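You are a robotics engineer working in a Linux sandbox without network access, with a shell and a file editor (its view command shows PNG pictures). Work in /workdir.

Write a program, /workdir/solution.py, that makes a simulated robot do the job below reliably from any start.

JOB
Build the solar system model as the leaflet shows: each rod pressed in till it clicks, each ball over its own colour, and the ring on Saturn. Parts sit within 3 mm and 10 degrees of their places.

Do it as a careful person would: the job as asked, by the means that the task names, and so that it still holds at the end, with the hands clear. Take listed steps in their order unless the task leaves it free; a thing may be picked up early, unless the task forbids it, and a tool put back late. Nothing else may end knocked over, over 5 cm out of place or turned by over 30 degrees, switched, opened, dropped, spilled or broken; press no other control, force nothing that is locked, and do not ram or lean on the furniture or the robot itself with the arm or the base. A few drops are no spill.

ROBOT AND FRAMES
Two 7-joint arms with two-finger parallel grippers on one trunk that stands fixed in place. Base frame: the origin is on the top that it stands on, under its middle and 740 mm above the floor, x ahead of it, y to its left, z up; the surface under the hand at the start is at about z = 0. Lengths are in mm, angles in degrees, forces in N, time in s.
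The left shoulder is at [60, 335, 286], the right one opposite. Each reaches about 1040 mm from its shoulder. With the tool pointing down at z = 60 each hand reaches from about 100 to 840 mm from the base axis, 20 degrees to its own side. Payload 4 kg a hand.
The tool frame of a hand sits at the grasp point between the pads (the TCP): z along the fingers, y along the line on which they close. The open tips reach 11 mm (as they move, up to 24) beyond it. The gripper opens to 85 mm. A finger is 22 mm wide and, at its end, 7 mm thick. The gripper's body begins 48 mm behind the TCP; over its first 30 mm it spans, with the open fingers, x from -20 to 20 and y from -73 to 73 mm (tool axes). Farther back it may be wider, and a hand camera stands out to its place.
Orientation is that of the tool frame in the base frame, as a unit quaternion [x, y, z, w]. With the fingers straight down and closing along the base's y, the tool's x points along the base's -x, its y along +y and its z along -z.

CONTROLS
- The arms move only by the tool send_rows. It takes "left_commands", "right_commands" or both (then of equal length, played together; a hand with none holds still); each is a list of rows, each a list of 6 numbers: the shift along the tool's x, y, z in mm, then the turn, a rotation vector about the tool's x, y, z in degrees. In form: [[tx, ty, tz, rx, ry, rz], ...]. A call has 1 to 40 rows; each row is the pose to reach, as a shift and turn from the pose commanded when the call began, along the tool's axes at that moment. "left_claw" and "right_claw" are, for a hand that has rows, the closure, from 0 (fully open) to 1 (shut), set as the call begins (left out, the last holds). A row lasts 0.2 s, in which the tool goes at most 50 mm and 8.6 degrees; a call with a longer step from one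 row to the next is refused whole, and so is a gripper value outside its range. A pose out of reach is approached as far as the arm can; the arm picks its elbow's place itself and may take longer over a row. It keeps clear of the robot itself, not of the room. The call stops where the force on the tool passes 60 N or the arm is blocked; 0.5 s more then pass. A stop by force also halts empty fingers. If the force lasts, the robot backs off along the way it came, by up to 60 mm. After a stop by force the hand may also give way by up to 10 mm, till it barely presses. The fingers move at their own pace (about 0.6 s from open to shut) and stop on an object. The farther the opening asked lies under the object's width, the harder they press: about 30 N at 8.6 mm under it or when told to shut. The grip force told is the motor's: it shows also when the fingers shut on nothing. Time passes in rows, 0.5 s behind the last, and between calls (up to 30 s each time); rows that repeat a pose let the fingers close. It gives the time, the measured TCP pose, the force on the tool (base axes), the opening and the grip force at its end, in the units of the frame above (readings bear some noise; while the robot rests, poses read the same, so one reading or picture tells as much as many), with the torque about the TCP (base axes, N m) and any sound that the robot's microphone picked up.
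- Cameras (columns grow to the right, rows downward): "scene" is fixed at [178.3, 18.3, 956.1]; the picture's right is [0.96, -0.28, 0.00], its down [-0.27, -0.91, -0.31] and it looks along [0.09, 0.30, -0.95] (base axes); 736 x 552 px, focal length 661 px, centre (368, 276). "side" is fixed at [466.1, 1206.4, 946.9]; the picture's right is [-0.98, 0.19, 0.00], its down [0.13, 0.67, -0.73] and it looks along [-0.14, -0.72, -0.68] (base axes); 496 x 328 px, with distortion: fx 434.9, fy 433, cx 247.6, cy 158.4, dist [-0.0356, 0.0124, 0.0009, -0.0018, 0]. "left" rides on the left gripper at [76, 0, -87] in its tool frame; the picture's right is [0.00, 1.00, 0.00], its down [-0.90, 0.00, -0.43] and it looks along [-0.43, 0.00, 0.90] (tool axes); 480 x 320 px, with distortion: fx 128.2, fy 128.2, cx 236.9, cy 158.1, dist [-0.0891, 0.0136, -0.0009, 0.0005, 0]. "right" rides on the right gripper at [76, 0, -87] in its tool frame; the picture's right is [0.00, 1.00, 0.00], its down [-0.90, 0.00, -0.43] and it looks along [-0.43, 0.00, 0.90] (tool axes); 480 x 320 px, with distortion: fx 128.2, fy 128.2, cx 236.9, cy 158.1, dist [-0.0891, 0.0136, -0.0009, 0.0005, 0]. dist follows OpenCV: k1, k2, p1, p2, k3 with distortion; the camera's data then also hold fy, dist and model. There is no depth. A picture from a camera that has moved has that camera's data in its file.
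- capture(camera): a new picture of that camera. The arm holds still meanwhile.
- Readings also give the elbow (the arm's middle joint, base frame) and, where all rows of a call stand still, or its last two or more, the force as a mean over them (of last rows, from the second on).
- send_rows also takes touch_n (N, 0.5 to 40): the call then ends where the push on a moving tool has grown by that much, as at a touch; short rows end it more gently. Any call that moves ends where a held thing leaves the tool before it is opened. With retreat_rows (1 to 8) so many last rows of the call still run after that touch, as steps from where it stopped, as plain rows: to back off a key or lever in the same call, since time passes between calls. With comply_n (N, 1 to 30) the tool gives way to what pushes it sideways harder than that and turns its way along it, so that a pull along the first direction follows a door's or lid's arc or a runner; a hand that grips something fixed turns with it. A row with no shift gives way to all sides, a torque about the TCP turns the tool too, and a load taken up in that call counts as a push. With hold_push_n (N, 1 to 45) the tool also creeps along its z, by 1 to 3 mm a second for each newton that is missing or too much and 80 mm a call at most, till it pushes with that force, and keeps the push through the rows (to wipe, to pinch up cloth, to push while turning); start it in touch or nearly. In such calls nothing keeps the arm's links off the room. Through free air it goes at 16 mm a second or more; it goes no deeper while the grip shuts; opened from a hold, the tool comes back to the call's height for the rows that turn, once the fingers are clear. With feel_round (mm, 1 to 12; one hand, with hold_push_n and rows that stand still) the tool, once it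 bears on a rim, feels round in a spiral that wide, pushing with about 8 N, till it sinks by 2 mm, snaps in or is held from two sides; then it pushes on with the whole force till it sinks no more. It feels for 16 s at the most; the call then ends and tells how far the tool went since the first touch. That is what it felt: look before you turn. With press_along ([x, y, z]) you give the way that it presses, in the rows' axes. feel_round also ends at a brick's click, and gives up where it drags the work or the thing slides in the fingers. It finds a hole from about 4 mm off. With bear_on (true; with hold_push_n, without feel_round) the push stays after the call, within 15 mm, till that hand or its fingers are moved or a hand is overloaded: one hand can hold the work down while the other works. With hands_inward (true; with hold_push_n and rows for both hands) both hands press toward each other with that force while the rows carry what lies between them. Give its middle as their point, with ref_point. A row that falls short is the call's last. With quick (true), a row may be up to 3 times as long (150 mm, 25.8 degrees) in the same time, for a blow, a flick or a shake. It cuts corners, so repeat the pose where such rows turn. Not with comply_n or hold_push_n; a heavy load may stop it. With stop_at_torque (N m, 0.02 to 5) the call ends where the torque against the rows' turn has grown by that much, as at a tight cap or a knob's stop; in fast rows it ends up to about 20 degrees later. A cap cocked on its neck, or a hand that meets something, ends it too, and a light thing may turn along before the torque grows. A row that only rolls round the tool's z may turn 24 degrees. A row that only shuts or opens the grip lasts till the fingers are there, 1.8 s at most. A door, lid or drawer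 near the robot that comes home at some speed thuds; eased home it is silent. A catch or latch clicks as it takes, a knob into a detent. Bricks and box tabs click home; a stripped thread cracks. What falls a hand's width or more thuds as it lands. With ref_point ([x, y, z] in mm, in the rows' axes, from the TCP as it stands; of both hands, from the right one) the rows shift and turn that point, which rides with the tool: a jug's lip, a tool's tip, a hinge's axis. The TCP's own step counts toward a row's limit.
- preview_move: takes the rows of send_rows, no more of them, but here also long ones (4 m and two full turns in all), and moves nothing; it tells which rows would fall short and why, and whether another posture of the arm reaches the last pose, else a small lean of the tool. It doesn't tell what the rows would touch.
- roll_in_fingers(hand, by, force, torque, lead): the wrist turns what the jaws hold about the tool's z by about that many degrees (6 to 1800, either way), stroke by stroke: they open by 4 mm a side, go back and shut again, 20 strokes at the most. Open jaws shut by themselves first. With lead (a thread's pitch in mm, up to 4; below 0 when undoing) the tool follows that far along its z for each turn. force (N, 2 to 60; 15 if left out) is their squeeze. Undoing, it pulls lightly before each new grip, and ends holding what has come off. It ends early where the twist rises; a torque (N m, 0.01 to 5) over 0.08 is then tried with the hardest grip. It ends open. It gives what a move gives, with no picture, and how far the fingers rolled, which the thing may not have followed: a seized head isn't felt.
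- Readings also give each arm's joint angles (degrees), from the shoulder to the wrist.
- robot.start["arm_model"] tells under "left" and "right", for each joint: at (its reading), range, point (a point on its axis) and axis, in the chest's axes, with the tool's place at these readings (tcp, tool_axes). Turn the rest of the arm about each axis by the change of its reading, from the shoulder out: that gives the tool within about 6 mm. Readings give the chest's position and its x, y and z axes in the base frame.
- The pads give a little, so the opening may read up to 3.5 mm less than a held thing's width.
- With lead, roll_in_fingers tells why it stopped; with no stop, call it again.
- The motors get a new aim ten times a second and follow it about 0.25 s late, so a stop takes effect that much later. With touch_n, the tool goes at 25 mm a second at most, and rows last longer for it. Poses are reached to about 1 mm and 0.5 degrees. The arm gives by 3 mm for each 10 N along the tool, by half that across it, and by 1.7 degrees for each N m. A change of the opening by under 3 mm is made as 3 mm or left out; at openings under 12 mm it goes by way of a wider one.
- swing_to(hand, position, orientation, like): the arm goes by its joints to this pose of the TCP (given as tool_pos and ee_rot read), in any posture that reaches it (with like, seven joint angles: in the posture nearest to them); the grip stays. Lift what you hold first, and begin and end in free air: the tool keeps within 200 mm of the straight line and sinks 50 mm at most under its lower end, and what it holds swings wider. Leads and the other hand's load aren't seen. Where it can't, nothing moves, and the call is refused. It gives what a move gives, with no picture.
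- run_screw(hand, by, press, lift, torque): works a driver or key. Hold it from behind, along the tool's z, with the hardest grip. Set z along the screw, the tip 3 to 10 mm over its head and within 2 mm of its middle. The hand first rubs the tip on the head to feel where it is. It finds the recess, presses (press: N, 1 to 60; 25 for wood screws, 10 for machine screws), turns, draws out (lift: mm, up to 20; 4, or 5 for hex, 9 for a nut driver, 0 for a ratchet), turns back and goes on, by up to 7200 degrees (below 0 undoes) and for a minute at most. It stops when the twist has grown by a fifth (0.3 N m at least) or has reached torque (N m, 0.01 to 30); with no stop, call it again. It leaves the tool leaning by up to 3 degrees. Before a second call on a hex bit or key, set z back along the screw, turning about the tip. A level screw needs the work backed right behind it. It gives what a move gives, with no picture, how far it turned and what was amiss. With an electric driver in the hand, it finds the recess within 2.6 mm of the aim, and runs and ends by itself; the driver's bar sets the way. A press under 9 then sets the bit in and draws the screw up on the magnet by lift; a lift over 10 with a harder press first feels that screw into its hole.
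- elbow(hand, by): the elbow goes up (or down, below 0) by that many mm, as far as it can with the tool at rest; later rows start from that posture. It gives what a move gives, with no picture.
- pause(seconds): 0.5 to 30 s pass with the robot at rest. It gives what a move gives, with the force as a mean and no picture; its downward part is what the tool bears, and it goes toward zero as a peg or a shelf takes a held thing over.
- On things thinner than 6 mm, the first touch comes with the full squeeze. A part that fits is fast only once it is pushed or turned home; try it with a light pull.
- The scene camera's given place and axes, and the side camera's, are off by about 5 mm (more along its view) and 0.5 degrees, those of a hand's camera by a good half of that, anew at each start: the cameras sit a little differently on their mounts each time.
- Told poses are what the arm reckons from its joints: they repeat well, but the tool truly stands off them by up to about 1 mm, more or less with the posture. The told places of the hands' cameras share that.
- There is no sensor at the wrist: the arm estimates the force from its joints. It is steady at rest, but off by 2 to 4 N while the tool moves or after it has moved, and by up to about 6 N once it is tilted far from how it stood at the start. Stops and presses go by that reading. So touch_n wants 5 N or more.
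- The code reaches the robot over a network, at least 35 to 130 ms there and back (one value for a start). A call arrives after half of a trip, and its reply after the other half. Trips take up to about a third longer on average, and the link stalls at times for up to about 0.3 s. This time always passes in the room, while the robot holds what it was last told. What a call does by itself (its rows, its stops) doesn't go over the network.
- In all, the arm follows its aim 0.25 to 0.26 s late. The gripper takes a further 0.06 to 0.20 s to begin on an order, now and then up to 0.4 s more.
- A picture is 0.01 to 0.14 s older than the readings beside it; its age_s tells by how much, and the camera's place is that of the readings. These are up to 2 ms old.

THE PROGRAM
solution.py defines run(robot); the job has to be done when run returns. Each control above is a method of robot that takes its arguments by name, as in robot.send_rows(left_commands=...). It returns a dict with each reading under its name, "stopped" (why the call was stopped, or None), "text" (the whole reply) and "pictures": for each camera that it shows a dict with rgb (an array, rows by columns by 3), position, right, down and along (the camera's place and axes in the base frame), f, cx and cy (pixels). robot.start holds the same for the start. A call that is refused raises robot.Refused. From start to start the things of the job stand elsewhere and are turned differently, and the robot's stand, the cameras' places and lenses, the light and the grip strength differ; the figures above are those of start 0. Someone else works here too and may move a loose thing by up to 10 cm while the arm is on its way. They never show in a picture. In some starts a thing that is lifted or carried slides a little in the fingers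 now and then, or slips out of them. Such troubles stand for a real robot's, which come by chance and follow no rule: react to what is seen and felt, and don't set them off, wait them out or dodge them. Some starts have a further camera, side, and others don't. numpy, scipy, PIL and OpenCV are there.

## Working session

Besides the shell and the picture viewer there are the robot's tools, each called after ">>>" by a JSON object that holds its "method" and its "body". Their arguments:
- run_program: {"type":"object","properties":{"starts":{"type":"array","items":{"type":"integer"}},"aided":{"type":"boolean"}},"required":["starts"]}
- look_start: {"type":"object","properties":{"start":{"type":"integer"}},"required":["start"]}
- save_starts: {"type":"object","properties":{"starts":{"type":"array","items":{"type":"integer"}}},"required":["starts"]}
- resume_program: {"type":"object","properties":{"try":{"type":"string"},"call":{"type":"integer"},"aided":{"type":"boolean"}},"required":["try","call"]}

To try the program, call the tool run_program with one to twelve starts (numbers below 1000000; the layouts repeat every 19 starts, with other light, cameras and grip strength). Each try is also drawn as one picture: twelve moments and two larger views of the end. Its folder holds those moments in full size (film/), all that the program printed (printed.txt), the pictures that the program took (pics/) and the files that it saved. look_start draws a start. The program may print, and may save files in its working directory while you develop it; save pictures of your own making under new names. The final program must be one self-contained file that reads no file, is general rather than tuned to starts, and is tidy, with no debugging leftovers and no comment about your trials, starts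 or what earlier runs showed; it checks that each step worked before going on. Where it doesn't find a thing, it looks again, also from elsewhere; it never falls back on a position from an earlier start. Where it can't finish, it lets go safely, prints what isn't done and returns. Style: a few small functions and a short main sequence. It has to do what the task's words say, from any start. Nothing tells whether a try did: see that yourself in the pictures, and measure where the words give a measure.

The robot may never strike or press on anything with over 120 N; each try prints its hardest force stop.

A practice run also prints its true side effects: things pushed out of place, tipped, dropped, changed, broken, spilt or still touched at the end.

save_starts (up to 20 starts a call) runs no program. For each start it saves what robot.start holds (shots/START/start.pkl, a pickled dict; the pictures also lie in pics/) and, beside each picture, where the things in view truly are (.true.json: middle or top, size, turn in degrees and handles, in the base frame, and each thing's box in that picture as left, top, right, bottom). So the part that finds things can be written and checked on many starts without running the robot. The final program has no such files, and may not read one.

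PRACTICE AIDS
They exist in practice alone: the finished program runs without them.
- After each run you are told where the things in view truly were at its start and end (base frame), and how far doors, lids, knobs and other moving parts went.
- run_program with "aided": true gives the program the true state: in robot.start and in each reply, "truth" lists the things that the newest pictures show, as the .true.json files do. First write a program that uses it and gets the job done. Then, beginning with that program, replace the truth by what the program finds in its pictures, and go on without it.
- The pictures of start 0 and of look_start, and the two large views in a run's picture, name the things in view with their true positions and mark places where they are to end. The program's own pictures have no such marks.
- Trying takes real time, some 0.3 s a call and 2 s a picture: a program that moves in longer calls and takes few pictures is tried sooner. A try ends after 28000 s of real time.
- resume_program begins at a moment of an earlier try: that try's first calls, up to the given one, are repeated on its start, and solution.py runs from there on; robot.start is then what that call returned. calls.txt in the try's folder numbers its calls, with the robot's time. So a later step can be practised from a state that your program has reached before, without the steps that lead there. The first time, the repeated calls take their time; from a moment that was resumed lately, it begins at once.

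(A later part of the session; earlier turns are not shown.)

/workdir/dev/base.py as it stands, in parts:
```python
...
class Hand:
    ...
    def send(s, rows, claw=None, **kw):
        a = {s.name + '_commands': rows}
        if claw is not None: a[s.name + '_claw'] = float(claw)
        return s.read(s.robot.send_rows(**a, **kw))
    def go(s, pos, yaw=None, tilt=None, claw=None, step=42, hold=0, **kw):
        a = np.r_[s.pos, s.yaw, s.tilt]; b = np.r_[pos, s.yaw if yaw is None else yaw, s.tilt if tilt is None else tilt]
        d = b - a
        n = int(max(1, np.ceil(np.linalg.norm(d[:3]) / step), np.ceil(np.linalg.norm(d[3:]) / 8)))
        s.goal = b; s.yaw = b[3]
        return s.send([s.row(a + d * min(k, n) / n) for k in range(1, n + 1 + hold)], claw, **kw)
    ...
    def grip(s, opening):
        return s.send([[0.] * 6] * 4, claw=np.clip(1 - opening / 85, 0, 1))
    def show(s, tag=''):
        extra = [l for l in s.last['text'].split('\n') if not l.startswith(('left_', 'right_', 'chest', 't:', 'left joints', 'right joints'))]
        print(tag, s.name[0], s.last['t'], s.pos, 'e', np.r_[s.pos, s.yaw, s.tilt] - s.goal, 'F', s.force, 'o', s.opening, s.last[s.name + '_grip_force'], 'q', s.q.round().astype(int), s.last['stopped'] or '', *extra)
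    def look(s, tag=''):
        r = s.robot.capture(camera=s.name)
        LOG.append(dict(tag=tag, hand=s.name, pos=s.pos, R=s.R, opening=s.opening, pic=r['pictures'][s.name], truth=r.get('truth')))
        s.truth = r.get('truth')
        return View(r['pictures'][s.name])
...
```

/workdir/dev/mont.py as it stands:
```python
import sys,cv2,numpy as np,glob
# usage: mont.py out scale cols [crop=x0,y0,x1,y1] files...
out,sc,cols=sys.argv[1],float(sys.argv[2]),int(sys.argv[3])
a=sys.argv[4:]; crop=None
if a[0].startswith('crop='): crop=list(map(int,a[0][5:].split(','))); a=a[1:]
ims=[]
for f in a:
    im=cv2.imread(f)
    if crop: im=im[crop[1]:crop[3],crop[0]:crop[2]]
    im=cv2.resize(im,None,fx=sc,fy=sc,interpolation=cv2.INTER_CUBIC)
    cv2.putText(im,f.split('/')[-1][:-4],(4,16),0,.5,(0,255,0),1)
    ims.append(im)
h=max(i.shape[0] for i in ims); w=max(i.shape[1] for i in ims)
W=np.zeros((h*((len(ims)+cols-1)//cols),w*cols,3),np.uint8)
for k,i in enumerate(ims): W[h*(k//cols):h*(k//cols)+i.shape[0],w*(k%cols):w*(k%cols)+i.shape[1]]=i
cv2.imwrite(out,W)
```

>>> {"method": "run_program", "body": {"starts": [0], "aided": true}}

```text
start 0: the program ran to its end; ended at 67 s after 58 calls; force stops 0; side effects: none; picture: runs/003_start0/film.png
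truly, at the start (base frame, mm): orbit disc middle [341.0, 312.0, 12.0], turned -143.0 degrees; sun ball middle [217.0, 139.0, 39.0], turned -135.0 degrees; mercury ball middle [109.0, 181.0, 23.0], turned -119.0 degrees; venus ball middle [19.0, 153.0, 25.0], turned -133.0 degrees; earth ball middle [166.0, 88.0, 26.0], turned -135.0 degrees; mars ball middle [97.0, 259.0, 24.0], turned -144.0 degrees; jupiter ball middle [115.0, 37.0, 35.0], turned -135.0 degrees; saturn ball middle [55.0, 98.0, 30.0], turned -135.0 degrees; uranus ball middle [157.0, 199.0, 28.0], turned -135.0 degrees; neptune ball middle [46.0, 209.0, 28.0], turned -135.0 degrees; planet ring middle [562.0, 435.0, 17.0], turned 135.0 degrees; long rod middle [460.0, 467.0, 57.0], turned 135.0 degrees; medium rod middle [417.0, 509.0, 46.0], turned 135.0 degrees; medium rod middle [453.0, 544.0, 46.0], turned 135.0 degrees; medium rod middle [488.0, 580.0, 46.0], turned 135.0 degrees; short rod middle [375.0, 552.0, 35.0], turned 135.0 degrees
truly, at the end (base frame, mm): orbit disc middle [341.0, 312.0, 12.0], turned -143.0 degrees; sun ball middle [217.0, 139.0, 39.0], turned -135.0 degrees; mercury ball middle [109.0, 181.0, 23.0], turned -119.0 degrees; venus ball middle [19.0, 153.0, 25.0], turned -133.0 degrees; earth ball middle [166.0, 88.0, 26.0], turned -135.0 degrees; mars ball middle [97.0, 259.0, 24.0], turned -144.0 degrees; jupiter ball middle [115.0, 37.0, 35.0], turned -135.0 degrees; saturn ball middle [55.0, 98.0, 30.0], turned -135.0 degrees; uranus ball middle [157.0, 199.0, 28.0], turned -135.0 degrees; neptune ball middle [46.0, 209.0, 28.0], turned -135.0 degrees; planet ring middle [562.0, 435.0, 17.0], turned 135.0 degrees; long rod middle [460.0, 467.0, 57.0], turned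 135.0 degrees; medium rod middle [413.0, 314.0, 50.0], turned 143.0 degrees; medium rod middle [453.0, 544.0, 46.0], turned 135.0 degrees; medium rod middle [488.0, 580.0, 46.0], turned 135.0 degrees; short rod middle [375.0, 552.0, 35.0], turned 135.0 degrees
135.0, 'tilt': 0, 'foot_top_z': [6.0, 86.0]}, {'name': 'medium rod', 'centre': [488.0, 580.0, 46.0], 'size': [8.0, 8.0, 80.0], 'yaw': 135.0, 'tilt': 0, 'foot_top_z': [6.0, 86.0]}, {'name': 'short rod', 'centre': [375.0, 552.0, 35.0], 'size': [8.0, 8.0, 58.0], 'yaw': 135.0, 'tilt': 0, 'foot_top_z': [6.0, 64.0]}] [{'name': 'orbit disc', 'centre': [341.0, 312.0, 12.0], 'size': [256.0, 256.0, 24.0], 'yaw': -143.0, 'tilt': 0, 'foot_top_z': [0.0, 24.0]}, {'name': 'sun ball', 'centre': [217.0, 139.0, 39.0], 'size': [54.0, 54.0, 53.0], 'yaw': -135.0, 'tilt': 0, 'foot_top_z': [12.0, 65.0]}, {'name': 'mercury ball', 'centre': [109.0, 181.0, 23.0], 'size': [24.0, 24.0, 22.0], 'yaw': -119.0, 'tilt': 0, 'foot_top_z': [12.0, 34.0]}, {'name': 'venus ball', 'centre': [19.0, 153.0, 25.0], 'size': [28.0, 28.0, 27.0], 'yaw': -133.0, 'tilt': 0, 'foot_top_z': [12.0, 39.0]}, {'name': 'earth ball', 'centre': [166.0, 88.0, 26.0], 'size': [30.0, 30.0, 29.0], 'yaw': -135.0, 'tilt': 0, 'foot_top_z': [12.0, 41.0]}, {'name': 'mars ball', 'centre': [97.0, 259.0, 24.0], 'size': [26.0, 26.0, 24.0], 'yaw': -144.0, 'tilt': 0, 'foot_top_z': [12.0, 37.0]}, {'name': 'jupiter ball', 'centre': [115.0, 37.0, 35.0], 'size': [46.0, 46.0, 45.0], 'yaw': -135.0, 'tilt': 0, 'foot_top_z': [12.0, 57.0]}, {'name': 'saturn ball', 'centre': [55.0, 98.0, 30.0], 'size': [44.0, 44.0, 35.0], 'yaw': -135.0, 'tilt': 0, 'foot_top_z': [12.0, 47.0]}, {'name': 'uranus ball', 'centre': [157.0, 199.0, 28.0], 'size': [34.0, 34.0, 33.0], 'yaw': -135.0, 'tilt': 0, 'foot_top_z':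 [12.0, 45.0]}, {'name': 'neptune ball', 'centre': [46.0, 209.0, 28.0], 'size': [33.0, 33.0, 32.0], 'yaw': -135.0, 'tilt': 0, 'foot_top_z': [12.0, 44.0]}, {'name': 'planet ring', 'centre': [562.0, 435.0, 17.0], 'size': [58.0, 58.0, 5.0], 'yaw': 135.0, 'tilt': 0, 'foot_top_z': [14.0, 19.0]}, {'name': 'long rod', 'centre': [460.0, 467.0, 57.0], 'size': [8.0, 8.0, 102.0], 'yaw': 135.0, 'tilt': 0, 'foot_top_z': [6.0, 108.0]}, {'name': 'medium rod', 'centre': [413.0, 314.0, 50.0], 'size': [8.0, 8.0, 80.0], 'yaw': 143.0, 'tilt': 0, 'foot_top_z': [10.0, 90.0]}, {'name': 'medium rod', 'centre': [453.0, 544.0, 46.0], 'size': [8.0, 8.0, 80.0], 'yaw': 135.0, 'tilt': 0, 'foot_top_z': [6.0, 86.0]}, {'name': 'medium rod', 'centre': [488.0, 580.0, 46.0], 'size': [8.0, 8.0, 80.0], 'yaw': 135.0, 'tilt': 0, 'foot_top_z': [6.0, 86.0]}, {'name': 'short rod', 'centre': [375.0, 552.0, 35.0], 'size': [8.0, 8.0, 58.0], 'yaw': 135.0, 'tilt': 0, 'foot_top_z': [6.0, 64.0]}]
```

```bash
cd /workdir; D=$(ls -d runs/* | tail -1); cut -c1-260 $D/printed.txt; ls $D/pics/*.png | tr '\n' ' '
```

```text
 r 3.6 [250.3 -60.4 330.1] e [ 0.3  -0.4   0.1   0.    0.16] F [-0.3  0.1  0.5] o 85.3 0.0 q [62  3  8 99  0 78  6] 
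 l 5.9 [360.8 311.1 129.8] e [-0.2  -0.9  -0.2  -0.1   0.26] F [0.8 3.5 0.9] o 85.3 0.2 q [  13   16   11  128   -5   37 -118] 
 l 9.8 [361.1 313.1 129.9] e [ 0.1   1.1  -0.1   0.34  0.  ] F [-0.5  0.2  0.2] o 85.3 0.0 q [-10  16 -16 127   7  37 -11] 
 l 13.2 [361.3 311.7 130.4] e [ 0.3  -0.3   0.4  -0.3   0.31] F [-0.4  3.4 -0.5] o 85.3 0.0 q [-31  21 -43 126  22  40  73] 
 l 16.6 [361.  312.5 130.1] e [ 0.    0.5   0.1   0.34 -0.04] F [-0.7 -0.1  0.8] o 85.3 0.0 q [ -9  29 -15 110   6  62 -10] 
calib [   0.8    -0.94   -3.85    0.28   -0.26   -0.25  340.92  311.71 -143.39] 0.07360361556976508 26
 l 19.6 [417.2 508.7 170. ] e [ 0.06 -0.34  0.   -0.33  0.17] F [-0.2 -0.8 -0.7] o 29.9 0.0 q [-27  22   0 108   0  51 -18] 
   settle l 21.5 [417.3 509.6 121.5] e [ 0.16  0.56 -0.5   0.18  0.04] F [-0.2 -0.7  1.9] o 29.9 0.0 q [-26  26   0 111   0  43 -18] 
   settle l 22.4 [417.  508.3 122.5] e [-0.14 -0.74  0.5  -0.33  0.04] F [-1.2  0.3 -1. ] o 29.9 0.1 q [-26  26   0 111   0  43 -18] 
   settle l 23.4 [417.7 509.5 121.6] e [ 0.56  0.46 -0.4   0.18 -0.51] F [-0.5  1.7 -0.1] o 29.9 0.0 q [-27  27   0 111   0  43 -18] 
   settle l 25.1 [417.8 508.5  91.5] e [ 0.66 -0.54 -0.5  -0.33  0.12] F [-2.   1.4 -1. ] o 29.9 0.1 q [-27  30   0 113   0  37 -17] 
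   settle l 26.1 [417.2 509.7  92.5] e [ 0.06  0.66  0.5  -0.33  0.28] F [ 0.6 -0.3 -0.3] o 29.9 0.1 q [-26  30   1 113   0  37 -18] 
   settle l 27.1 [416.9 508.6  91.7] e [-0.25 -0.44 -0.3   0.18 -0.06] F [ 0.2  0.4 -1.2] o 29.9 0.0 q [-26  30   1 113   0  38 -18] 
grip l 28.9 [416.9 508.6  91.7] e [-0.25 -0.44 -0.3   0.18 -0.06] F [ 0.1  0.4 -1.2] o 7.9 30.0 q [-26  30   1 113   0  38 -18] 
lift l 30.3 [417.1 509.  121.9] e [-0.04 -0.04 -0.1   0.03 -0.06] F [-0.1  1.  -1.4] o 7.9 30.1 q [-26  26   1 111   0  43 -18] 
lift l 31.6 [417.3 509.5 215.9] e [0.16 0.46 0.9  0.28 0.02] F [ 0.1 -0.2 -0.3] o 7.9 30.5 q [-28  18  -1 103   0  59 -18] 
 l 33.9 [412.5 315.  215.2] e [-0.4   1.26  0.2  -0.33  0.17] F [ 0.   3.4 -0.5] o 7.9 29.1 q [ -5  12  -8 111   2  56 -49] 
   settle l 36.8 [412.6 313.4 118.4] e [-0.3  -0.34  0.4   0.18 -0.06] F [ 0.2  1.4 -1.1] o 7.9 30.3 q [ -3  23  -7 119   4  38 -52] 
   settle l 37.7 [413.2 314.  117.2] e [ 0.3   0.26 -0.8  -0.33 -0.11] F [0.2 1.3 0.4] o 7.9 29.9 q [ -3  23  -7 119   4  38 -52] 
   settle l 38.7 [413.1 314.1 118.1] e [0.2  0.36 0.1  0.18 0.12] F [ 0.4  0.7 -0.7] o 7.9 29.5 q [ -3  22  -7 120   4  38 -52] 
(array([413.23, 314.35,  24.  ]), np.float64(11.94545130492019), np.float64(0.6041666666666666)) [412.9  313.74  24.  ]
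 r 41.1 [302.6 203.   69.9] e [-0.3  -0.74 -0.1   0.1  -0.53] F [-0.7  0.   1.1] o 85.3 0.1 q [ 96  45  31 115   0 -10 -35] 
in l 42.3 [412.9 314.1 116.2] e [ 0.    0.36 -1.8   0.18  0.12] F [-0.1  1.2  0.6] o 7.9 29.9 q [ -3  23  -7 120   4  37 -52] 
in l 43.5 [413.  314.  114.9] e [ 0.1   0.26 -3.1   0.18  0.12] F [0.9 0.2 1.1] o 7.9 29.7 q [ -3  23  -7 120   4  37 -52] 
in l 44.6 [412.9 314.  112.4] e [ 0.    0.26 -5.6   0.18  0.12] F [0.5 0.4 1.6] o 7.9 29.4 q [ -3  23  -7 120   4  37 -52] 
in l 45.8 [413.  313.9 110.5] e [ 0.1   0.16 -7.5   0.18  0.12] F [0.8 0.4 1.7] o 7.9 30.4 q [ -3  23  -7 120   4  36 -52] 
in l 46.9 [412.9 314.  108.5] e [ 0.    0.26 -9.5   0.18  0.12] F [0.  0.2 1.4] o 7.9 29.6 q [ -3  24  -7 120   4  36 -52] 
in l 48.1 [413.3 314.1 107.7] e [  0.4    0.36 -10.3    0.18   0.23] F [-0.6  0.5  4.5] o 7.9 30.1 q [ -3  24  -7 120   4  36 -52] 
in l 49.2 [413.4 314.1 107.7] e [  0.5    0.36 -10.3    0.18   0.12] F [-1.5  0.6  8.9] o 7.9 29.6 q [ -3  24  -7 120   4  36 -52] 
in l 50.4 [414.  314.5 107.2] e [  1.1    0.76 -10.8    0.28   0.27] F [-1.5  1.  11.8] o 7.9 30.4 q [ -3  24  -6 120   4  36 -52] 
in l 51.6 [414.1 314.4 106.1] e [  1.2    0.66 -11.9    0.28   0.38] F [-1.5  2.  14.6] o 7.9 30.2 q [ -3  24  -6 121   5  35 -52] 
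in l 52.7 [414.1 314.7 105.1] e [  1.2    0.96 -12.9    0.28   0.38] F [-2.2  1.6 14.9] o 7.9 29.6 q [ -2  24  -6 121   5  35 -52] 
in l 53.9 [414.1 314.6 103. ] e [  1.2    0.86 -15.     0.28   0.38] F [ 0.   2.2 14.3] o 7.9 29.4 q [ -2  24  -6 121   5  35 -52] 
in l 55.0 [414.3 315.1 101.2] e [  1.4    1.36 -16.8    0.28   0.38] F [-0.9  2.2 14.7] o 7.9 29.1 q [ -2  25  -6 121   5  34 -52] 
in l 56.2 [414.2 314.7  98.9] e [  1.3    0.96 -19.1    0.28   0.38] F [-3.3  2.8 14.9] o 7.9 29.7 q [ -2  25  -6 121   5  34 -52] 
in l 57.3 [413.  314.4  90.5] e [  0.1    0.66 -27.5    0.18   0.12] F [0.8 2.2 1.1] o 7.9 30.0 q [ -2  26  -6 122   5  32 -52] 
in l 58.5 [412.6 313.8  89.1] e [ -0.3    0.06 -28.9    0.18   0.27] F [0.  2.7 2. ] o 7.9 30.0 q [ -2  26  -6 122   5  32 -53] 
in l 59.6 [412.6 314.   86.4] e [ -0.3    0.26 -31.6    0.18   0.12] F [-1.3  1.6  1.1] o 7.9 30.7 q [ -2  26  -6 122   5  32 -53] 
in l 60.8 [413.2 313.8  85.7] e [  0.3    0.06 -32.3    0.18   0.17] F [-2.2  2.1  3.8] o 7.9 29.2 q [ -2  27  -6 122   5  32 -53] 
in l 61.9 [413.2 313.8  85.6] e [  0.3    0.06 -32.4    0.18   0.17] F [-3.1  2.1  8.5] o 7.9 30.1 q [ -2  27  -6 122   5  32 -52] 
in l 63.1 [413.4 313.9  85.6] e [  0.5    0.16 -32.4    0.18   0.17] F [-4.   2.3 13.1] o 7.9 29.7 q [ -2  27  -6 122   5  32 -53] 
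back l 64.4 [413.4 314.   85.7] e [  0.5    0.26 -32.3    0.18   0.17] F [-2.3  2.   4.1] o 7.9 30.2 q [ -2  27  -6 122   5  32 -52] 
 l 66.1 [413.3 314.2  84.9] e [  0.4    0.46 -33.1    0.18   0.12] F [-1.1  0.7  1. ] o 29.5 0.1 q [ -2  27  -6 122   5  31 -52] 
[{'name': 'orbit disc', 'centre': [341.0, 312.0, 12.0], 'size': [256.0, 256.0, 24.0], 'yaw': -143.0, 'tilt': 0, 'foot_top_z': [0.0, 24.0]}, {'name': 'sun ball', 'centre': [217.0, 139.0, 39.0], 'size': [54.0, 54.0, 53.0], 'yaw': -135.0, 'tilt': 0, 'foot_top_z':
runs/003_start0/pics/000_left.png runs/003_start0/pics/000_right.png runs/003_start0/pics/000_scene.png runs/003_start0/pics/000_side.png runs/003_start0/pics/004_left.png runs/003_start0/pics/006_left.png runs/003_start0/pics/009_left.png runs/003_start0/pics/011_left.png runs/003_start0/pics/018_left.png runs/003_start0/pics/024_left.png runs/003_start0/pics/026_left.png runs/003_start0/pics/036_left.png runs/003_start0/pics/039_right.png runs/003_start0/pics/062_right.png runs/003_start0/pics/063_left.png runs/003_start0/pics/068_left.png runs/003_start0/pics/069_right.png 
```

```bash
cd /workdir; P=runs/003_start0/pics; python3 dev/mont.py tmp/a.png 3.5 3 crop=150,90,330,260 $P/018_left.png $P/024_left.png $P/026_left.png $P/036_left.png $P/063_left.png $P/068_left.png;  python3 dev/mont.py tmp/b.png 3.5 2 crop=120,90,360,320 $P/039_right.png $P/062_right.png
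```

```text
(no output)
```

View /workdir/tmp/a.png

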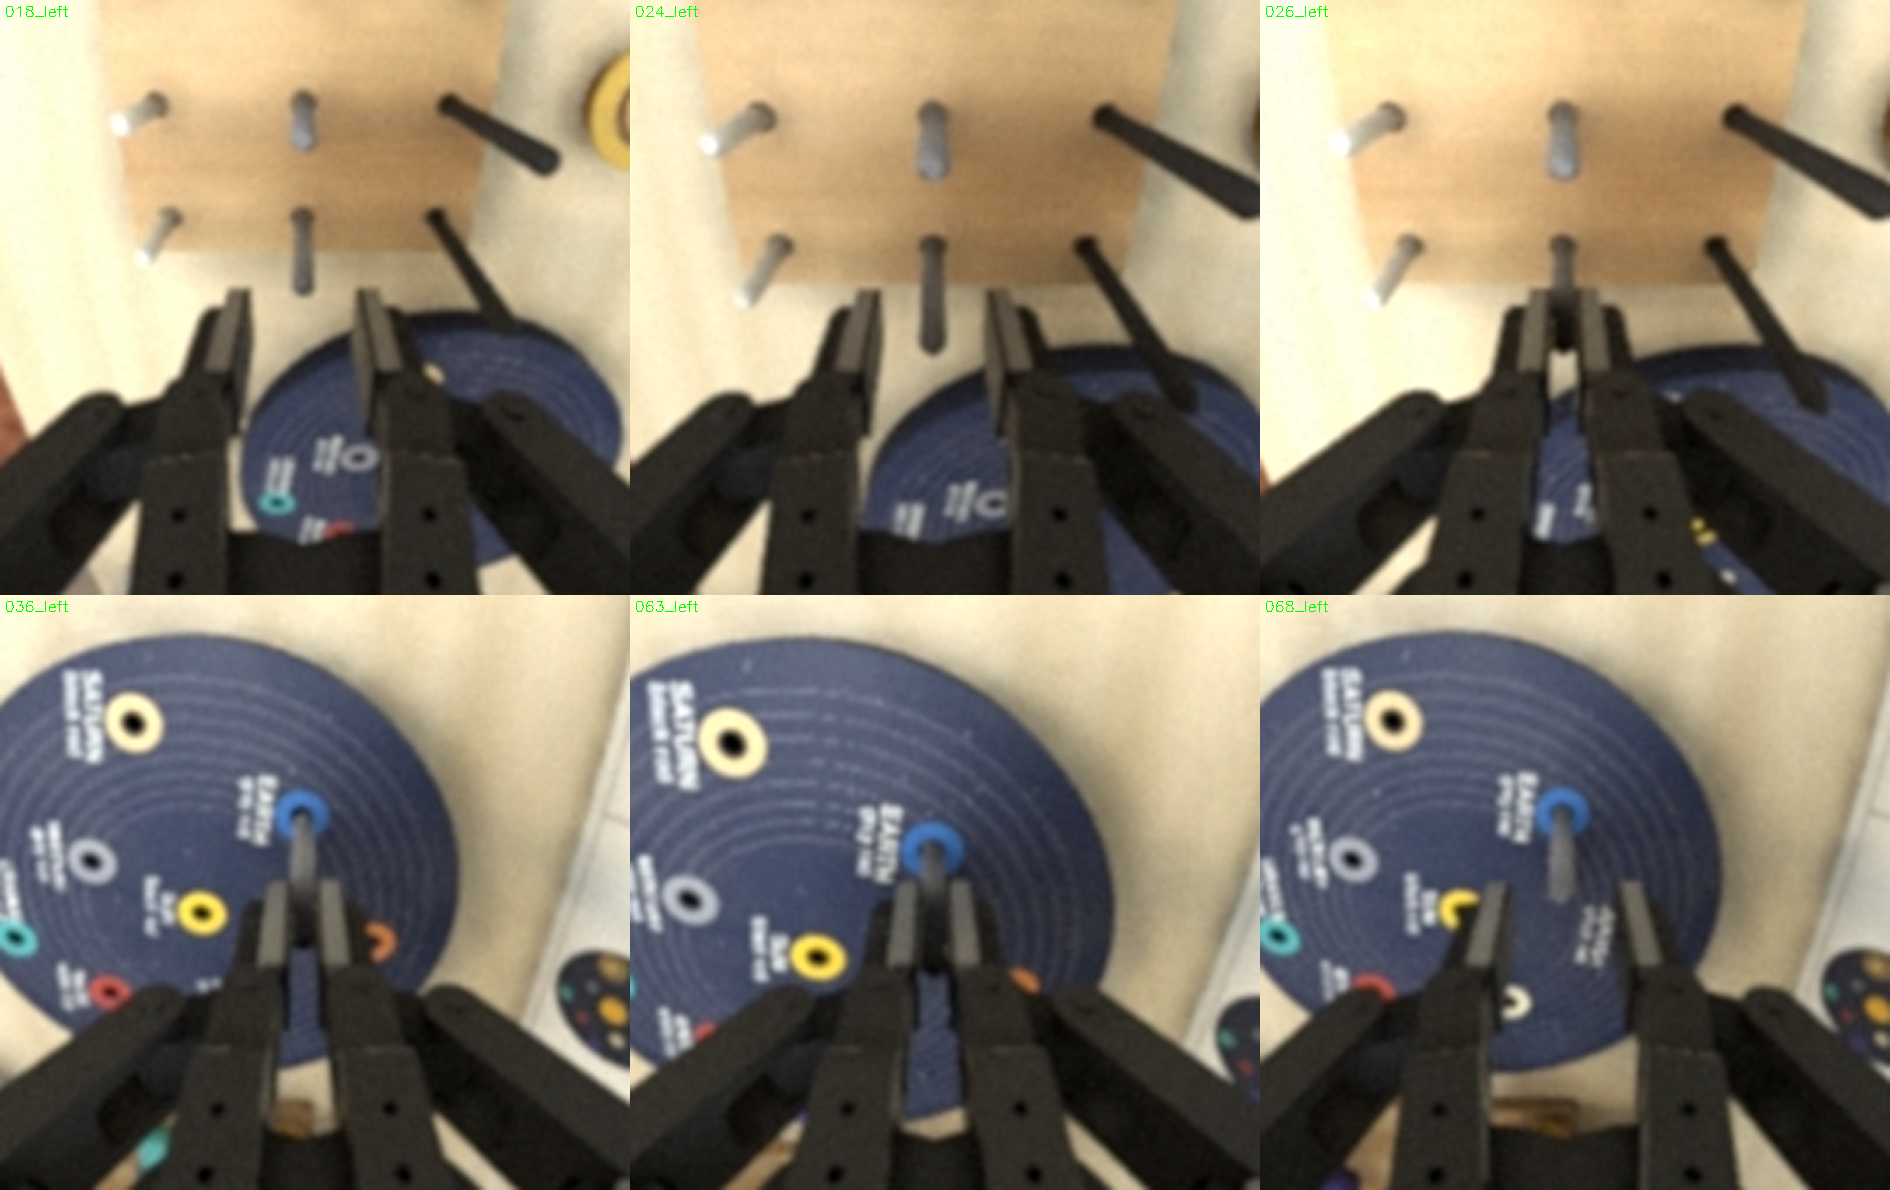

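View /workdir/tmp/b.png

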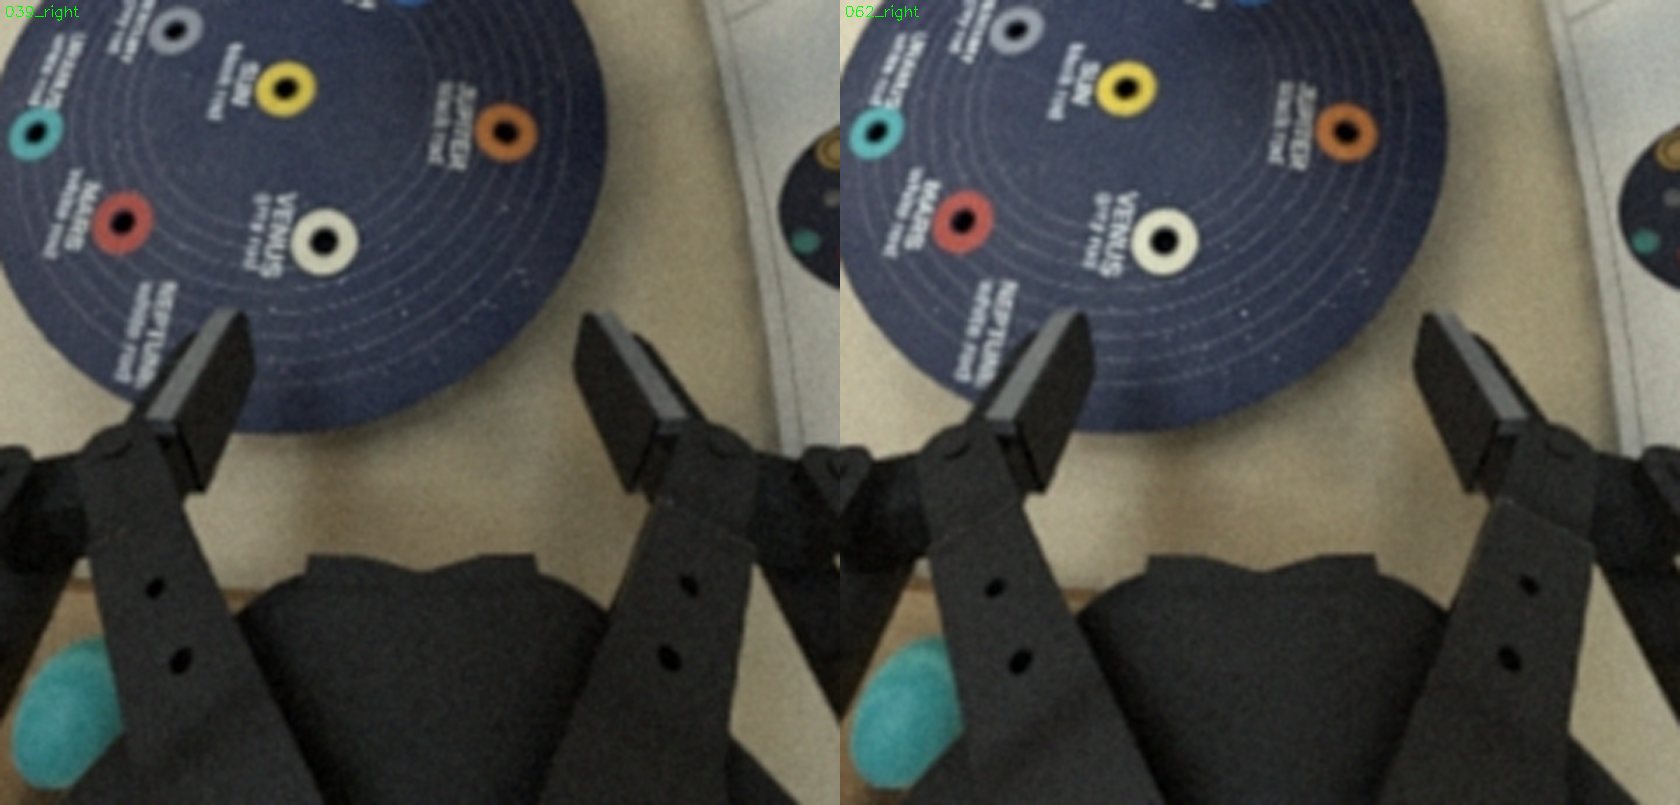

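```bash
cd /workdir; grep -n -E " 3[6-9]\.| 4[0-2]\." runs/003_start0/calls.txt; cat > dev/e3.py <<'E'
def run(robot):
    L, R = Hand(robot, 'left'), Hand(robot, 'right')
    L.yaw = 45
    c = np.array([412.9, 313.8, 0])
    for dx, dy in ((0,0),(1.5,0),(-1.5,0),(0,1.5),(0,-1.5),(3,0),(-3,0),(0,3),(0,-3),(6,0)):
        p = c + [dx, dy, 113]
        L.go(p + [0,0,4], 45, 0); L.go(p, 45, 0, hold=1); L.show(f'at {dx} {dy}')
        L.send([[0, 0, k, 0, 0, 0] for k in np.arange(1, 13.)], touch_n=6); L.show('   touch')
        L.send([[0, 0, -8, 0, 0, 0]])
    p = c + [0, 0, 113]
    L.go(p + [0,0,4], 45, 0); L.go(p, 45, 0, hold=1); L.show('at')
    L.send([[0, 0, 0, 0, 0, 0]] * 5, hold_push_n=10, feel_round=4); L.show('   feel')
    L.send([[0, 0, k, 0, 0, 0] for k in np.arange(2, 24., 2)], touch_n=8); L.show('   touch')
    L.grip(30); L.go(c + [0, 0, 122], 45, 0); L.grip(0); L.show('shut')
    L.send([[0, 0, k, 0, 0, 0] for k in np.arange(2, 24., 2)], touch_n=6); L.show('   touch')
    for k in range(12):
        L.send([[0, 0, 2., 0, 0, 0]] * 3); L.show('in')
        if L.force[2] > 45: break
    L.go(c + [0, 0, 150], 45, 0, claw=0); L.look()
    print([(t['centre'], t['foot_top_z'], t['tilt']) for t in L.truth if 'medium' in t['name']])
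E
cat dev/base.py dev/e3.py > solution.py
```

```text
27:27 36.8 s send_rows
28:28 37.7 s send_rows
29:29 38.7 s send_rows
30:30 38.7 s capture
31:31 41.1 s send_rows
32:32 41.1 s capture
33:33 42.3 s send_rows
```

>>> {"method": "resume_program", "body": {"try": "runs/003_start0", "call": 29, "aided": true}}

```text
start 0: the program ran to its end; ended at 128 s after 62 calls; force stops 0; side effects: none; picture: runs/004_start0/film.png
truly, at the start (base frame, mm): orbit disc middle [341.0, 312.0, 12.0], turned -143.0 degrees; sun ball middle [217.0, 139.0, 39.0], turned -135.0 degrees; mercury ball middle [109.0, 181.0, 23.0], turned -119.0 degrees; venus ball middle [19.0, 153.0, 25.0], turned -133.0 degrees; earth ball middle [166.0, 88.0, 26.0], turned -135.0 degrees; mars ball middle [97.0, 259.0, 24.0], turned -144.0 degrees; jupiter ball middle [115.0, 37.0, 35.0], turned -135.0 degrees; saturn ball middle [55.0, 98.0, 30.0], turned -135.0 degrees; uranus ball middle [157.0, 199.0, 28.0], turned -135.0 degrees; neptune ball middle [46.0, 209.0, 28.0], turned -135.0 degrees; planet ring middle [562.0, 435.0, 17.0], turned 135.0 degrees; long rod middle [460.0, 467.0, 57.0], turned 135.0 degrees; medium rod middle [417.0, 509.0, 46.0], turned 135.0 degrees; medium rod middle [453.0, 544.0, 46.0], turned 135.0 degrees; medium rod middle [488.0, 580.0, 46.0], turned 135.0 degrees; short rod middle [375.0, 552.0, 35.0], turned 135.0 degrees
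truly, at the end (base frame, mm): orbit disc middle [340.0, 313.0, 12.0], turned -143.0 degrees; sun ball middle [217.0, 139.0, 39.0], turned -135.0 degrees; mercury ball middle [109.0, 181.0, 23.0], turned -119.0 degrees; venus ball middle [19.0, 153.0, 25.0], turned -133.0 degrees; earth ball middle [166.0, 88.0, 26.0], turned -135.0 degrees; mars ball middle [97.0, 259.0, 24.0], turned -144.0 degrees; jupiter ball middle [115.0, 37.0, 35.0], turned -135.0 degrees; saturn ball middle [55.0, 98.0, 30.0], turned -135.0 degrees; uranus ball middle [157.0, 199.0, 28.0], turned -135.0 degrees; neptune ball middle [46.0, 209.0, 28.0], turned -135.0 degrees; planet ring middle [562.0, 435.0, 17.0], turned 135.0 degrees; long rod middle [460.0, 467.0, 57.0], turned 135.0 degrees; medium rod middle [412.0, 316.0, 49.0], turned -174.0 degrees; medium rod middle [453.0, 544.0, 46.0], turned 135.0 degrees; medium rod middle [488.0, 580.0, 46.0], turned 135.0 degrees; short rod middle [375.0, 552.0, 35.0], turned 135.0 degrees
ked; the commanded pose now lies on the row's line, as far along as the tool got stopped in row 4 (left hand): the force on the tool changed by as much as was asked; the commanded pose now lies on the row's line, as far along as the tool got
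shut l 111.3 [413.5 313.7 122.5] e [ 0.6  -0.1   0.5   0.03  0.11] F [ 0.7  1.1 -0.2] o 0.0 24.0 q [ -1  22  -4 119   3  39 -50] 
   touch l 113.3 [413.7 313.7 114.1] e [ 0.8  -0.1  -7.9   0.03  0.11] F [-0.5  2.1  0.4] o 0.0 24.3 q [ -1  23  -4 120   3  37 -50] stopped in row 7 (left hand): the force on the tool changed by as much as was asked; the commanded pose now lies on the row's line, as far along as the tool got stopped in row 7 (left hand): the force on the tool changed by as much as was asked; the commanded pose now lies on the row's line, as far along as the tool got
in l 114.4 [413.1 313.1 113.9] e [ 0.2  -0.7  -8.1   0.03  0.26] F [0.7 1.3 4.8] o 0.0 24.2 q [  0  23  -4 120   3  37 -50] 
in l 115.6 [414.  313.4 113.7] e [ 1.1  -0.4  -8.3   0.13  0.32] F [2.2 1.  9.8] o 0.0 23.9 q [  0  23  -4 120   3  37 -50] 
in l 116.7 [414.9 313.8 113.7] e [ 2.    0.   -8.3   0.03  0.42] F [ 1.2  1.2 13.7] o 0.0 24.4 q [  0  23  -4 120   3  37 -50] 
in l 117.9 [415.7 313.2 113.2] e [ 2.8  -0.6  -8.8   0.03  0.49] F [-0.4  1.1 17.4] o 0.0 24.1 q [  0  23  -4 120   3  36 -51] 
in l 119.1 [414.9 313.5 112.3] e [ 2.   -0.3  -9.7   0.03  0.53] F [ 0.3  1.9 18.7] o 0.0 24.1 q [  0  23  -4 120   3  36 -51]  heard: snap
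in l 120.2 [415.4 313.9 112.3] e [ 2.5   0.1  -9.7   0.03  0.49] F [-1.   1.6 22.4] o 0.0 23.7 q [  0  23  -4 120   3  36 -50] 
in l 121.4 [415.8 313.  112.5] e [ 2.9  -0.8  -9.5   0.18  0.53] F [-2.4  2.3 27.3] o 0.0 23.8 q [  0  23  -4 120   3  36 -51] 
in l 122.5 [416.  313.  112.4] e [ 3.1  -0.8  -9.6   0.03  0.74] F [-2.2  2.3 31.4] o 0.0 24.0 q [  0  23  -4 120   3  36 -51] 
in l 123.7 [416.2 312.9 112.4] e [ 3.3  -0.9  -9.6   0.03  0.74] F [-3.3  2.4 36.1] o 0.0 24.1 q [  0  23  -4 120   3  36 -51] 
in l 124.8 [416.5 312.9 112.1] e [ 3.6  -0.9  -9.9   0.18  0.74] F [-4.3  2.4 39.9] o 0.0 23.9 q [  0  23  -4 120   3  36 -51] 
in l 126.0 [416.7 312.9 112. ] e [  3.8   -0.9  -10.     0.03   0.8 ] F [-4.4  2.2 45. ] o 0.0 24.3 q [  0  23  -4 120   3  36 -51] 
in l 127.1 [417.  312.9 111.9] e [  4.1   -0.9  -10.1    0.03   0.8 ] F [-5.1  2.2 48.7] o 0.0 24.3 q [  0  23  -4 120   3  36 -51] 
[([412.0, 316.0, 49.0], [9.0, 89.0], 0), ([453.0, 544.0, 46.0], [6.0, 86.0], 0), ([488.0, 580.0, 46.0], [6.0, 86.0], 0)]
```

```bash
cd /workdir; D=$(ls -d runs/* | tail -1); sed -E 's/ q \[[^]]*\]//' $D/printed.txt | cut -c1-300
```

```text
at 0 0 l 40.4 [412.4 313.9 112.4] e [-0.5   0.1  -0.6  -0.33 -0.06] F [-0.4  0.6  0.9] o 7.9 29.9 
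   touch l 43.4 [412.4 313.7 100.4] e [ -0.5   -0.1  -12.6   -0.33  -0.06] F [-0.6  0.3  2.3] o 7.9 30.4 
at 1.5 0 l 46.0 [413.9 313.2 113. ] e [-0.5  -0.6   0.   -0.33  0.12] F [0.7 1.3 1. ] o 7.9 30.3 
   touch l 47.9 [414.4 313.  109.5] e [ 0.   -0.8  -3.5  -0.33  0.12] F [-0.4  1.6  1.1] o 7.9 29.5 stopped in row 7 (left hand): the force on the tool changed by as much as was asked; the commanded pose now lies on the row's line, as far along as the tool got stopped in row 7 (left hand): the force
at -1.5 0 l 50.4 [411.3 313.9 113. ] e [-0.1   0.1   0.    0.28 -0.11] F [-0.6  0.3  1.3] o 7.9 30.0 
   touch l 53.3 [411.7 313.7 101.2] e [  0.3   -0.1  -11.8    0.28  -0.11] F [ 1.3  0.1 -0.2] o 7.9 29.6 
at 0 1.5 l 55.9 [412.5 314.7 112.8] e [-0.4  -0.6  -0.2  -0.33  0.39] F [-0.4  1.   0.9] o 7.9 29.7 
   touch l 57.9 [413.1 314.5 109.4] e [ 0.2  -0.8  -3.6  -0.23  0.39] F [0.6 0.8 2.1] o 7.9 29.5 stopped in row 7 (left hand): the force on the tool changed by as much as was asked; the commanded pose now lies on the row's line, as far along as the tool got stopped in row 7 (left hand): the force on
at 0 -1.5 l 60.4 [412.  312.  112.9] e [-0.9  -0.3  -0.1  -0.33  0.15] F [0.4 1.5 0.4] o 7.9 29.7 
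   touch l 62.6 [412.6 312.  107.7] e [-0.3  -0.3  -5.3  -0.33  0.15] F [ 1.1  0.8 -0.5] o 7.9 29.5 stopped in row 9 (left hand): the force on the tool changed by as much as was asked; the commanded pose now lies on the row's line, as far along as the tool got stopped in row 9 (left hand): the force
at 3 0 l 65.1 [416.  313.3 113.4] e [ 0.1  -0.5   0.4  -0.23 -0.34] F [0.6 0.3 0.1] o 7.9 30.0 
   touch l 67.1 [415.6 313.4 109.5] e [-0.3  -0.4  -3.5  -0.23 -0.3 ] F [ 0.  -0.2  1.3] o 7.9 30.2 stopped in row 7 (left hand): the force on the tool changed by as much as was asked; the commanded pose now lies on the row's line, as far along as the tool got stopped in row 7 (left hand): the force
at -3 0 l 69.5 [409.1 314.3 112.8] e [-0.8   0.5  -0.2   0.28  0.04] F [ 0.4 -0.2  1. ] o 7.9 29.4 
   touch l 71.4 [409.7 313.9 109.5] e [-0.2   0.1  -3.5   0.28  0.04] F [-0.6  0.3  2.5] o 7.9 29.7 stopped in row 6 (left hand): the force on the tool changed by as much as was asked; the commanded pose now lies on the row's line, as far along as the tool got stopped in row 6 (left hand): the force
at 0 3 l 73.8 [412.2 317.6 112.7] e [-0.7   0.8  -0.3   0.28  0.04] F [0.5 1.2 1.3] o 7.9 29.4 
   touch l 76.0 [412.8 317.5 109.3] e [-0.1   0.7  -3.7   0.28  0.11] F [ 0.1 -0.2  0.8] o 7.9 29.8 stopped in row 8 (left hand): the force on the tool changed by as much as was asked; the commanded pose now lies on the row's line, as far along as the tool got stopped in row 8 (left hand): the force
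at 0 -3 l 78.5 [412.  310.6 112.7] e [-0.9  -0.2  -0.3  -0.08 -0.11] F [0.3 0.9 0.7] o 7.9 29.6 
   touch l 80.5 [412.2 310.4 109.4] e [-0.7  -0.4  -3.6  -0.08  0.  ] F [0.9 0.8 2.3] o 7.9 29.6 stopped in row 7 (left hand): the force on the tool changed by as much as was asked; the commanded pose now lies on the row's line, as far along as the tool got stopped in row 7 (left hand): the force on
at 6 0 l 83.1 [419.3 313.3 113. ] e [ 0.4  -0.5   0.   -0.08  0.  ] F [0.  0.6 0.8] o 7.9 29.5 
   touch l 85.2 [419.4 313.4 109.3] e [ 0.5  -0.4  -3.7  -0.08  0.  ] F [-0.2  0.6  2. ] o 7.9 30.3 stopped in row 8 (left hand): the force on the tool changed by as much as was asked; the commanded pose now lies on the row's line, as far along as the tool got stopped in row 8 (left hand): the force
at l 87.7 [412.4 313.8 112.5] e [-0.5   0.   -0.5  -0.08  0.  ] F [-1.   1.2  1. ] o 7.9 29.4 
   feel l 105.8 [413.3 315.8  91.7] e [  0.4    2.   -21.3    0.65   0.24] F [-1.6  0.5  7.2] o 7.9 29.7  the left tool went since the first touch: [0.1, 2.3, -3.6]
   touch l 107.1 [413.7 316.2  91.2] e [  0.8    2.4  -21.8    0.65   0.28] F [-0.8  2.2  0.7] o 7.9 30.0 stopped in row 4 (left hand): the force on the tool changed by as much as was asked; the commanded pose now lies on the row's line, as far along as the tool got stopped in row 4 (left hand): the
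shut l 111.3 [413.5 313.7 122.5] e [ 0.6  -0.1   0.5   0.03  0.11] F [ 0.7  1.1 -0.2] o 0.0 24.0 
   touch l 113.3 [413.7 313.7 114.1] e [ 0.8  -0.1  -7.9   0.03  0.11] F [-0.5  2.1  0.4] o 0.0 24.3 stopped in row 7 (left hand): the force on the tool changed by as much as was asked; the commanded pose now lies on the row's line, as far along as the tool got stopped in row 7 (left hand): the forc
in l 114.4 [413.1 313.1 113.9] e [ 0.2  -0.7  -8.1   0.03  0.26] F [0.7 1.3 4.8] o 0.0 24.2 
in l 115.6 [414.  313.4 113.7] e [ 1.1  -0.4  -8.3   0.13  0.32] F [2.2 1.  9.8] o 0.0 23.9 
in l 116.7 [414.9 313.8 113.7] e [ 2.    0.   -8.3   0.03  0.42] F [ 1.2  1.2 13.7] o 0.0 24.4 
in l 117.9 [415.7 313.2 113.2] e [ 2.8  -0.6  -8.8   0.03  0.49] F [-0.4  1.1 17.4] o 0.0 24.1 
in l 119.1 [414.9 313.5 112.3] e [ 2.   -0.3  -9.7   0.03  0.53] F [ 0.3  1.9 18.7] o 0.0 24.1  heard: snap
in l 120.2 [415.4 313.9 112.3] e [ 2.5   0.1  -9.7   0.03  0.49] F [-1.   1.6 22.4] o 0.0 23.7 
in l 121.4 [415.8 313.  112.5] e [ 2.9  -0.8  -9.5   0.18  0.53] F [-2.4  2.3 27.3] o 0.0 23.8 
in l 122.5 [416.  313.  112.4] e [ 3.1  -0.8  -9.6   0.03  0.74] F [-2.2  2.3 31.4] o 0.0 24.0 
in l 123.7 [416.2 312.9 112.4] e [ 3.3  -0.9  -9.6   0.03  0.74] F [-3.3  2.4 36.1] o 0.0 24.1 
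in l 124.8 [416.5 312.9 112.1] e [ 3.6  -0.9  -9.9   0.18  0.74] F [-4.3  2.4 39.9] o 0.0 23.9 
in l 126.0 [416.7 312.9 112. ] e [  3.8   -0.9  -10.     0.03   0.8 ] F [-4.4  2.2 45. ] o 0.0 24.3 
in l 127.1 [417.  312.9 111.9] e [  4.1   -0.9  -10.1    0.03   0.8 ] F [-5.1  2.2 48.7] o 0.0 24.3 
[([412.0, 316.0, 49.0], [9.0, 89.0], 0), ([453.0, 544.0, 46.0], [6.0, 86.0], 0), ([488.0, 580.0, 46.0], [6.0, 86.0], 0)]
```

```bash
cd /workdir; cat > dev/e4.py <<'E'
def run(robot):
    L, R = Hand(robot, 'left'), Hand(robot, 'right')
    L.yaw = 45
    L.send([[0,0,-5,0,0,0]]*2)
    p0, R0 = L.pos.copy(), L.R.copy(); c = np.zeros(3)
    def st(d, n=1, hold=0):
        nonlocal c
        L.send([list(map(float, np.r_[np.array(d) * min(k, n) / n, 0, 0, 0])) for k in range(1, n + 1 + hold)]); c = c + d
        print(c, 'e', (L.pos - p0) @ R0 - c, Rot.from_matrix(R0.T @ L.R).as_rotvec(degrees=True), L.q)
    for d in [(.3,0,0)]*5+[(-.3,0,0)]*5+[(0,.3,0)]*5+[(0,-.3,0)]*5+[(0,0,0)]*2+[(0,0,-5),(0,0,5)]*2+[(5,0,0),(-5,0,0),(0,5,0),(0,-5,0)]*2:
        st(d)
    print('slow')
    for d in [(5,0,0),(-5,0,0),(0,5,0),(0,-5,0)]: st(d, 8)
    print('hold')
    for d in [(5,0,0),(-5,0,0),(0,5,0),(0,-5,0)]: st(d, 1, 6)
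E
cat dev/base.py dev/e4.py > solution.py
```

```text
(no output)
```

>>> {"method": "resume_program", "body": {"try": "runs/003_start0", "call": 29}}

```text
start 0: the program ran to its end; ended at 82 s after 43 calls; force stops 0; side effects: ss rod mercury is still touched; picture: runs/005_start0/film.png
truly, at the start (base frame, mm): orbit disc middle [341.0, 312.0, 12.0], turned -143.0 degrees; sun ball middle [217.0, 139.0, 39.0], turned -135.0 degrees; mercury ball middle [109.0, 181.0, 23.0], turned -119.0 degrees; venus ball middle [19.0, 153.0, 25.0], turned -133.0 degrees; earth ball middle [166.0, 88.0, 26.0], turned -135.0 degrees; mars ball middle [97.0, 259.0, 24.0], turned -144.0 degrees; jupiter ball middle [115.0, 37.0, 35.0], turned -135.0 degrees; saturn ball middle [55.0, 98.0, 30.0], turned -135.0 degrees; uranus ball middle [157.0, 199.0, 28.0], turned -135.0 degrees; neptune ball middle [46.0, 209.0, 28.0], turned -135.0 degrees; planet ring middle [562.0, 435.0, 17.0], turned 135.0 degrees; long rod middle [460.0, 467.0, 57.0], turned 135.0 degrees; medium rod middle [417.0, 509.0, 46.0], turned 135.0 degrees; medium rod middle [453.0, 544.0, 46.0], turned 135.0 degrees; medium rod middle [488.0, 580.0, 46.0], turned 135.0 degrees; short rod middle [375.0, 552.0, 35.0], turned 135.0 degrees
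truly, at the end (base frame, mm): orbit disc middle [341.0, 312.0, 12.0], turned -143.0 degrees; sun ball middle [217.0, 139.0, 39.0], turned -135.0 degrees; mercury ball middle [109.0, 181.0, 23.0], turned -119.0 degrees; venus ball middle [19.0, 153.0, 25.0], turned -133.0 degrees; earth ball middle [166.0, 88.0, 26.0], turned -135.0 degrees; mars ball middle [97.0, 259.0, 24.0], turned -144.0 degrees; jupiter ball middle [115.0, 37.0, 35.0], turned -135.0 degrees; saturn ball middle [55.0, 98.0, 30.0], turned -135.0 degrees; uranus ball middle [157.0, 199.0, 28.0], turned -135.0 degrees; neptune ball middle [46.0, 209.0, 28.0], turned -135.0 degrees; planet ring middle [562.0, 435.0, 17.0], turned 135.0 degrees; long rod middle [460.0, 467.0, 57.0], turned 135.0 degrees; medium rod middle [414.0, 314.0, 78.0], turned 135.0 degrees; medium rod middle [453.0, 544.0, 46.0], turned 135.0 degrees; medium rod middle [488.0, 580.0, 46.0], turned 135.0 degrees; short rod middle [375.0, 552.0, 35.0], turned 135.0 degrees
0.] [ -3.   21.8  -7.  119.3   4.   38.7 -51.8]
[-0.   1.2  0. ] e [-0.22  0.28  0.51] [0. 0. 0.] [ -3.   21.8  -7.  119.3   4.   38.7 -51.8]
[-0.   0.9  0. ] e [-0.22  0.58  0.51] [0. 0. 0.] [ -3.   21.8  -7.  119.3   4.   38.7 -51.8]
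[-0.   0.6  0. ] e [0.7  0.11 0.21] [0. 0. 0.] [ -3.2  21.9  -7.  119.3   3.9  38.8 -51.6]
[-0.   0.3  0. ] e [0.56 0.41 0.4 ] [0. 0. 0.] [ -3.1  21.9  -7.  119.3   4.   38.8 -51.7]
[-0. -0.  0.] e [-0.07 -0.21  0.5 ] [0. 0. 0.] [ -3.2  21.8  -7.  119.5   3.9  38.7 -51.6]
[-0. -0.  0.] e [-0.   -0.14  0.5 ] [0. 0. 0.] [ -3.2  21.8  -7.  119.4   3.9  38.7 -51.6]
[-0. -0.  0.] e [-0.   -0.14  0.5 ] [0. 0. 0.] [ -3.2  21.8  -7.  119.4   3.9  38.7 -51.6]
[-0. -0. -5.] e [ 0.5   0.52 -0.2 ] [-0.15  0.06 -0.  ] [ -3.2  21.1  -7.1 119.    3.8  39.7 -51.5]
[-0. -0.  0.] e [0.28 0.42 0.4 ] [0. 0. 0.] [ -3.1  21.8  -6.9 119.3   3.9  38.8 -51.6]
[-0. -0. -5.] e [0.22 0.24 0.6 ] [-0.15  0.06 -0.  ] [ -3.2  21.2  -7.  119.    3.8  39.6 -51.5]
[-0. -0.  0.] e [ 0.14 -0.    0.1 ] [0. 0. 0.] [ -3.1  21.8  -6.9 119.4   3.9  38.8 -51.6]
[ 5. -0.  0.] e [ 0.16 -0.06  0.21] [ 0.    0.   -0.11] [ -3.6  22.1  -6.8 118.8   3.8  39.  -50.9]
[ 0. -0.  0.] e [0.28 0.14 0.3 ] [0. 0. 0.] [ -3.   21.8  -6.8 119.3   3.9  38.7 -51.5]
[0. 5. 0.] e [0.19 0.3  0.33] [0. 0. 0.] [ -2.4  22.2  -6.8 118.7   3.9  39.  -52.2]
[0. 0. 0.] e [0.14 0.42 0.5 ] [-0.11 -0.04 -0.  ] [ -3.   21.8  -6.8 119.4   3.8  38.7 -51.5]
[5. 0. 0.] e [-0.19  0.15  0.51] [ 0.    0.   -0.11] [ -3.5  22.1  -6.7 118.8   3.8  38.9 -50.9]
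[0. 0. 0.] e [0.42 0.56 0.8 ] [-0.04  0.11  0.  ] [ -2.9  21.8  -6.7 119.4   3.8  38.6 -51.5]
[0. 5. 0.] e [0.62 0.16 0.83] [0. 0. 0.] [ -2.4  22.2  -6.7 118.7   3.9  39.  -52. ]
[0. 0. 0.] e [-0.43  0.14  0.5 ] [0. 0. 0.] [ -2.9  21.7  -6.7 119.5   3.8  38.7 -51.5]
slow
[5. 0. 0.] e [-0.55  0.22  0.61] [0. 0. 0.] [ -3.4  22.1  -6.6 118.9   3.8  38.9 -50.9]
[0. 0. 0.] e [0.21 0.21 0.4 ] [0. 0. 0.] [ -2.9  21.8  -6.7 119.4   3.7  38.7 -51.4]
[0. 5. 0.] e [ 0.34 -0.12  0.73] [0. 0. 0.] [ -2.4  22.2  -6.6 118.8   3.8  38.9 -51.9]
[0. 0. 0.] e [0.42 0.28 0.8 ] [0. 0. 0.] [ -2.9  21.8  -6.6 119.4   3.7  38.6 -51.4]
hold
[5. 0. 0.] e [-0.12 -0.06  0.71] [0. 0. 0.] [ -3.3  22.1  -6.5 118.9   3.7  38.8 -50.8]
[0. 0. 0.] e [-0.29  0.28  0.8 ] [0. 0. 0.] [ -2.8  21.8  -6.6 119.5   3.7  38.6 -51.4]
[0. 5. 0.] e [0.05 0.58 0.63] [0. 0. 0.] [ -2.2  22.2  -6.5 118.7   3.7  39.  -52. ]
[0. 0. 0.] e [0.07 0.49 0.6 ] [0. 0. 0.] [ -2.7  21.8  -6.5 119.4   3.7  38.7 -51.4]
```

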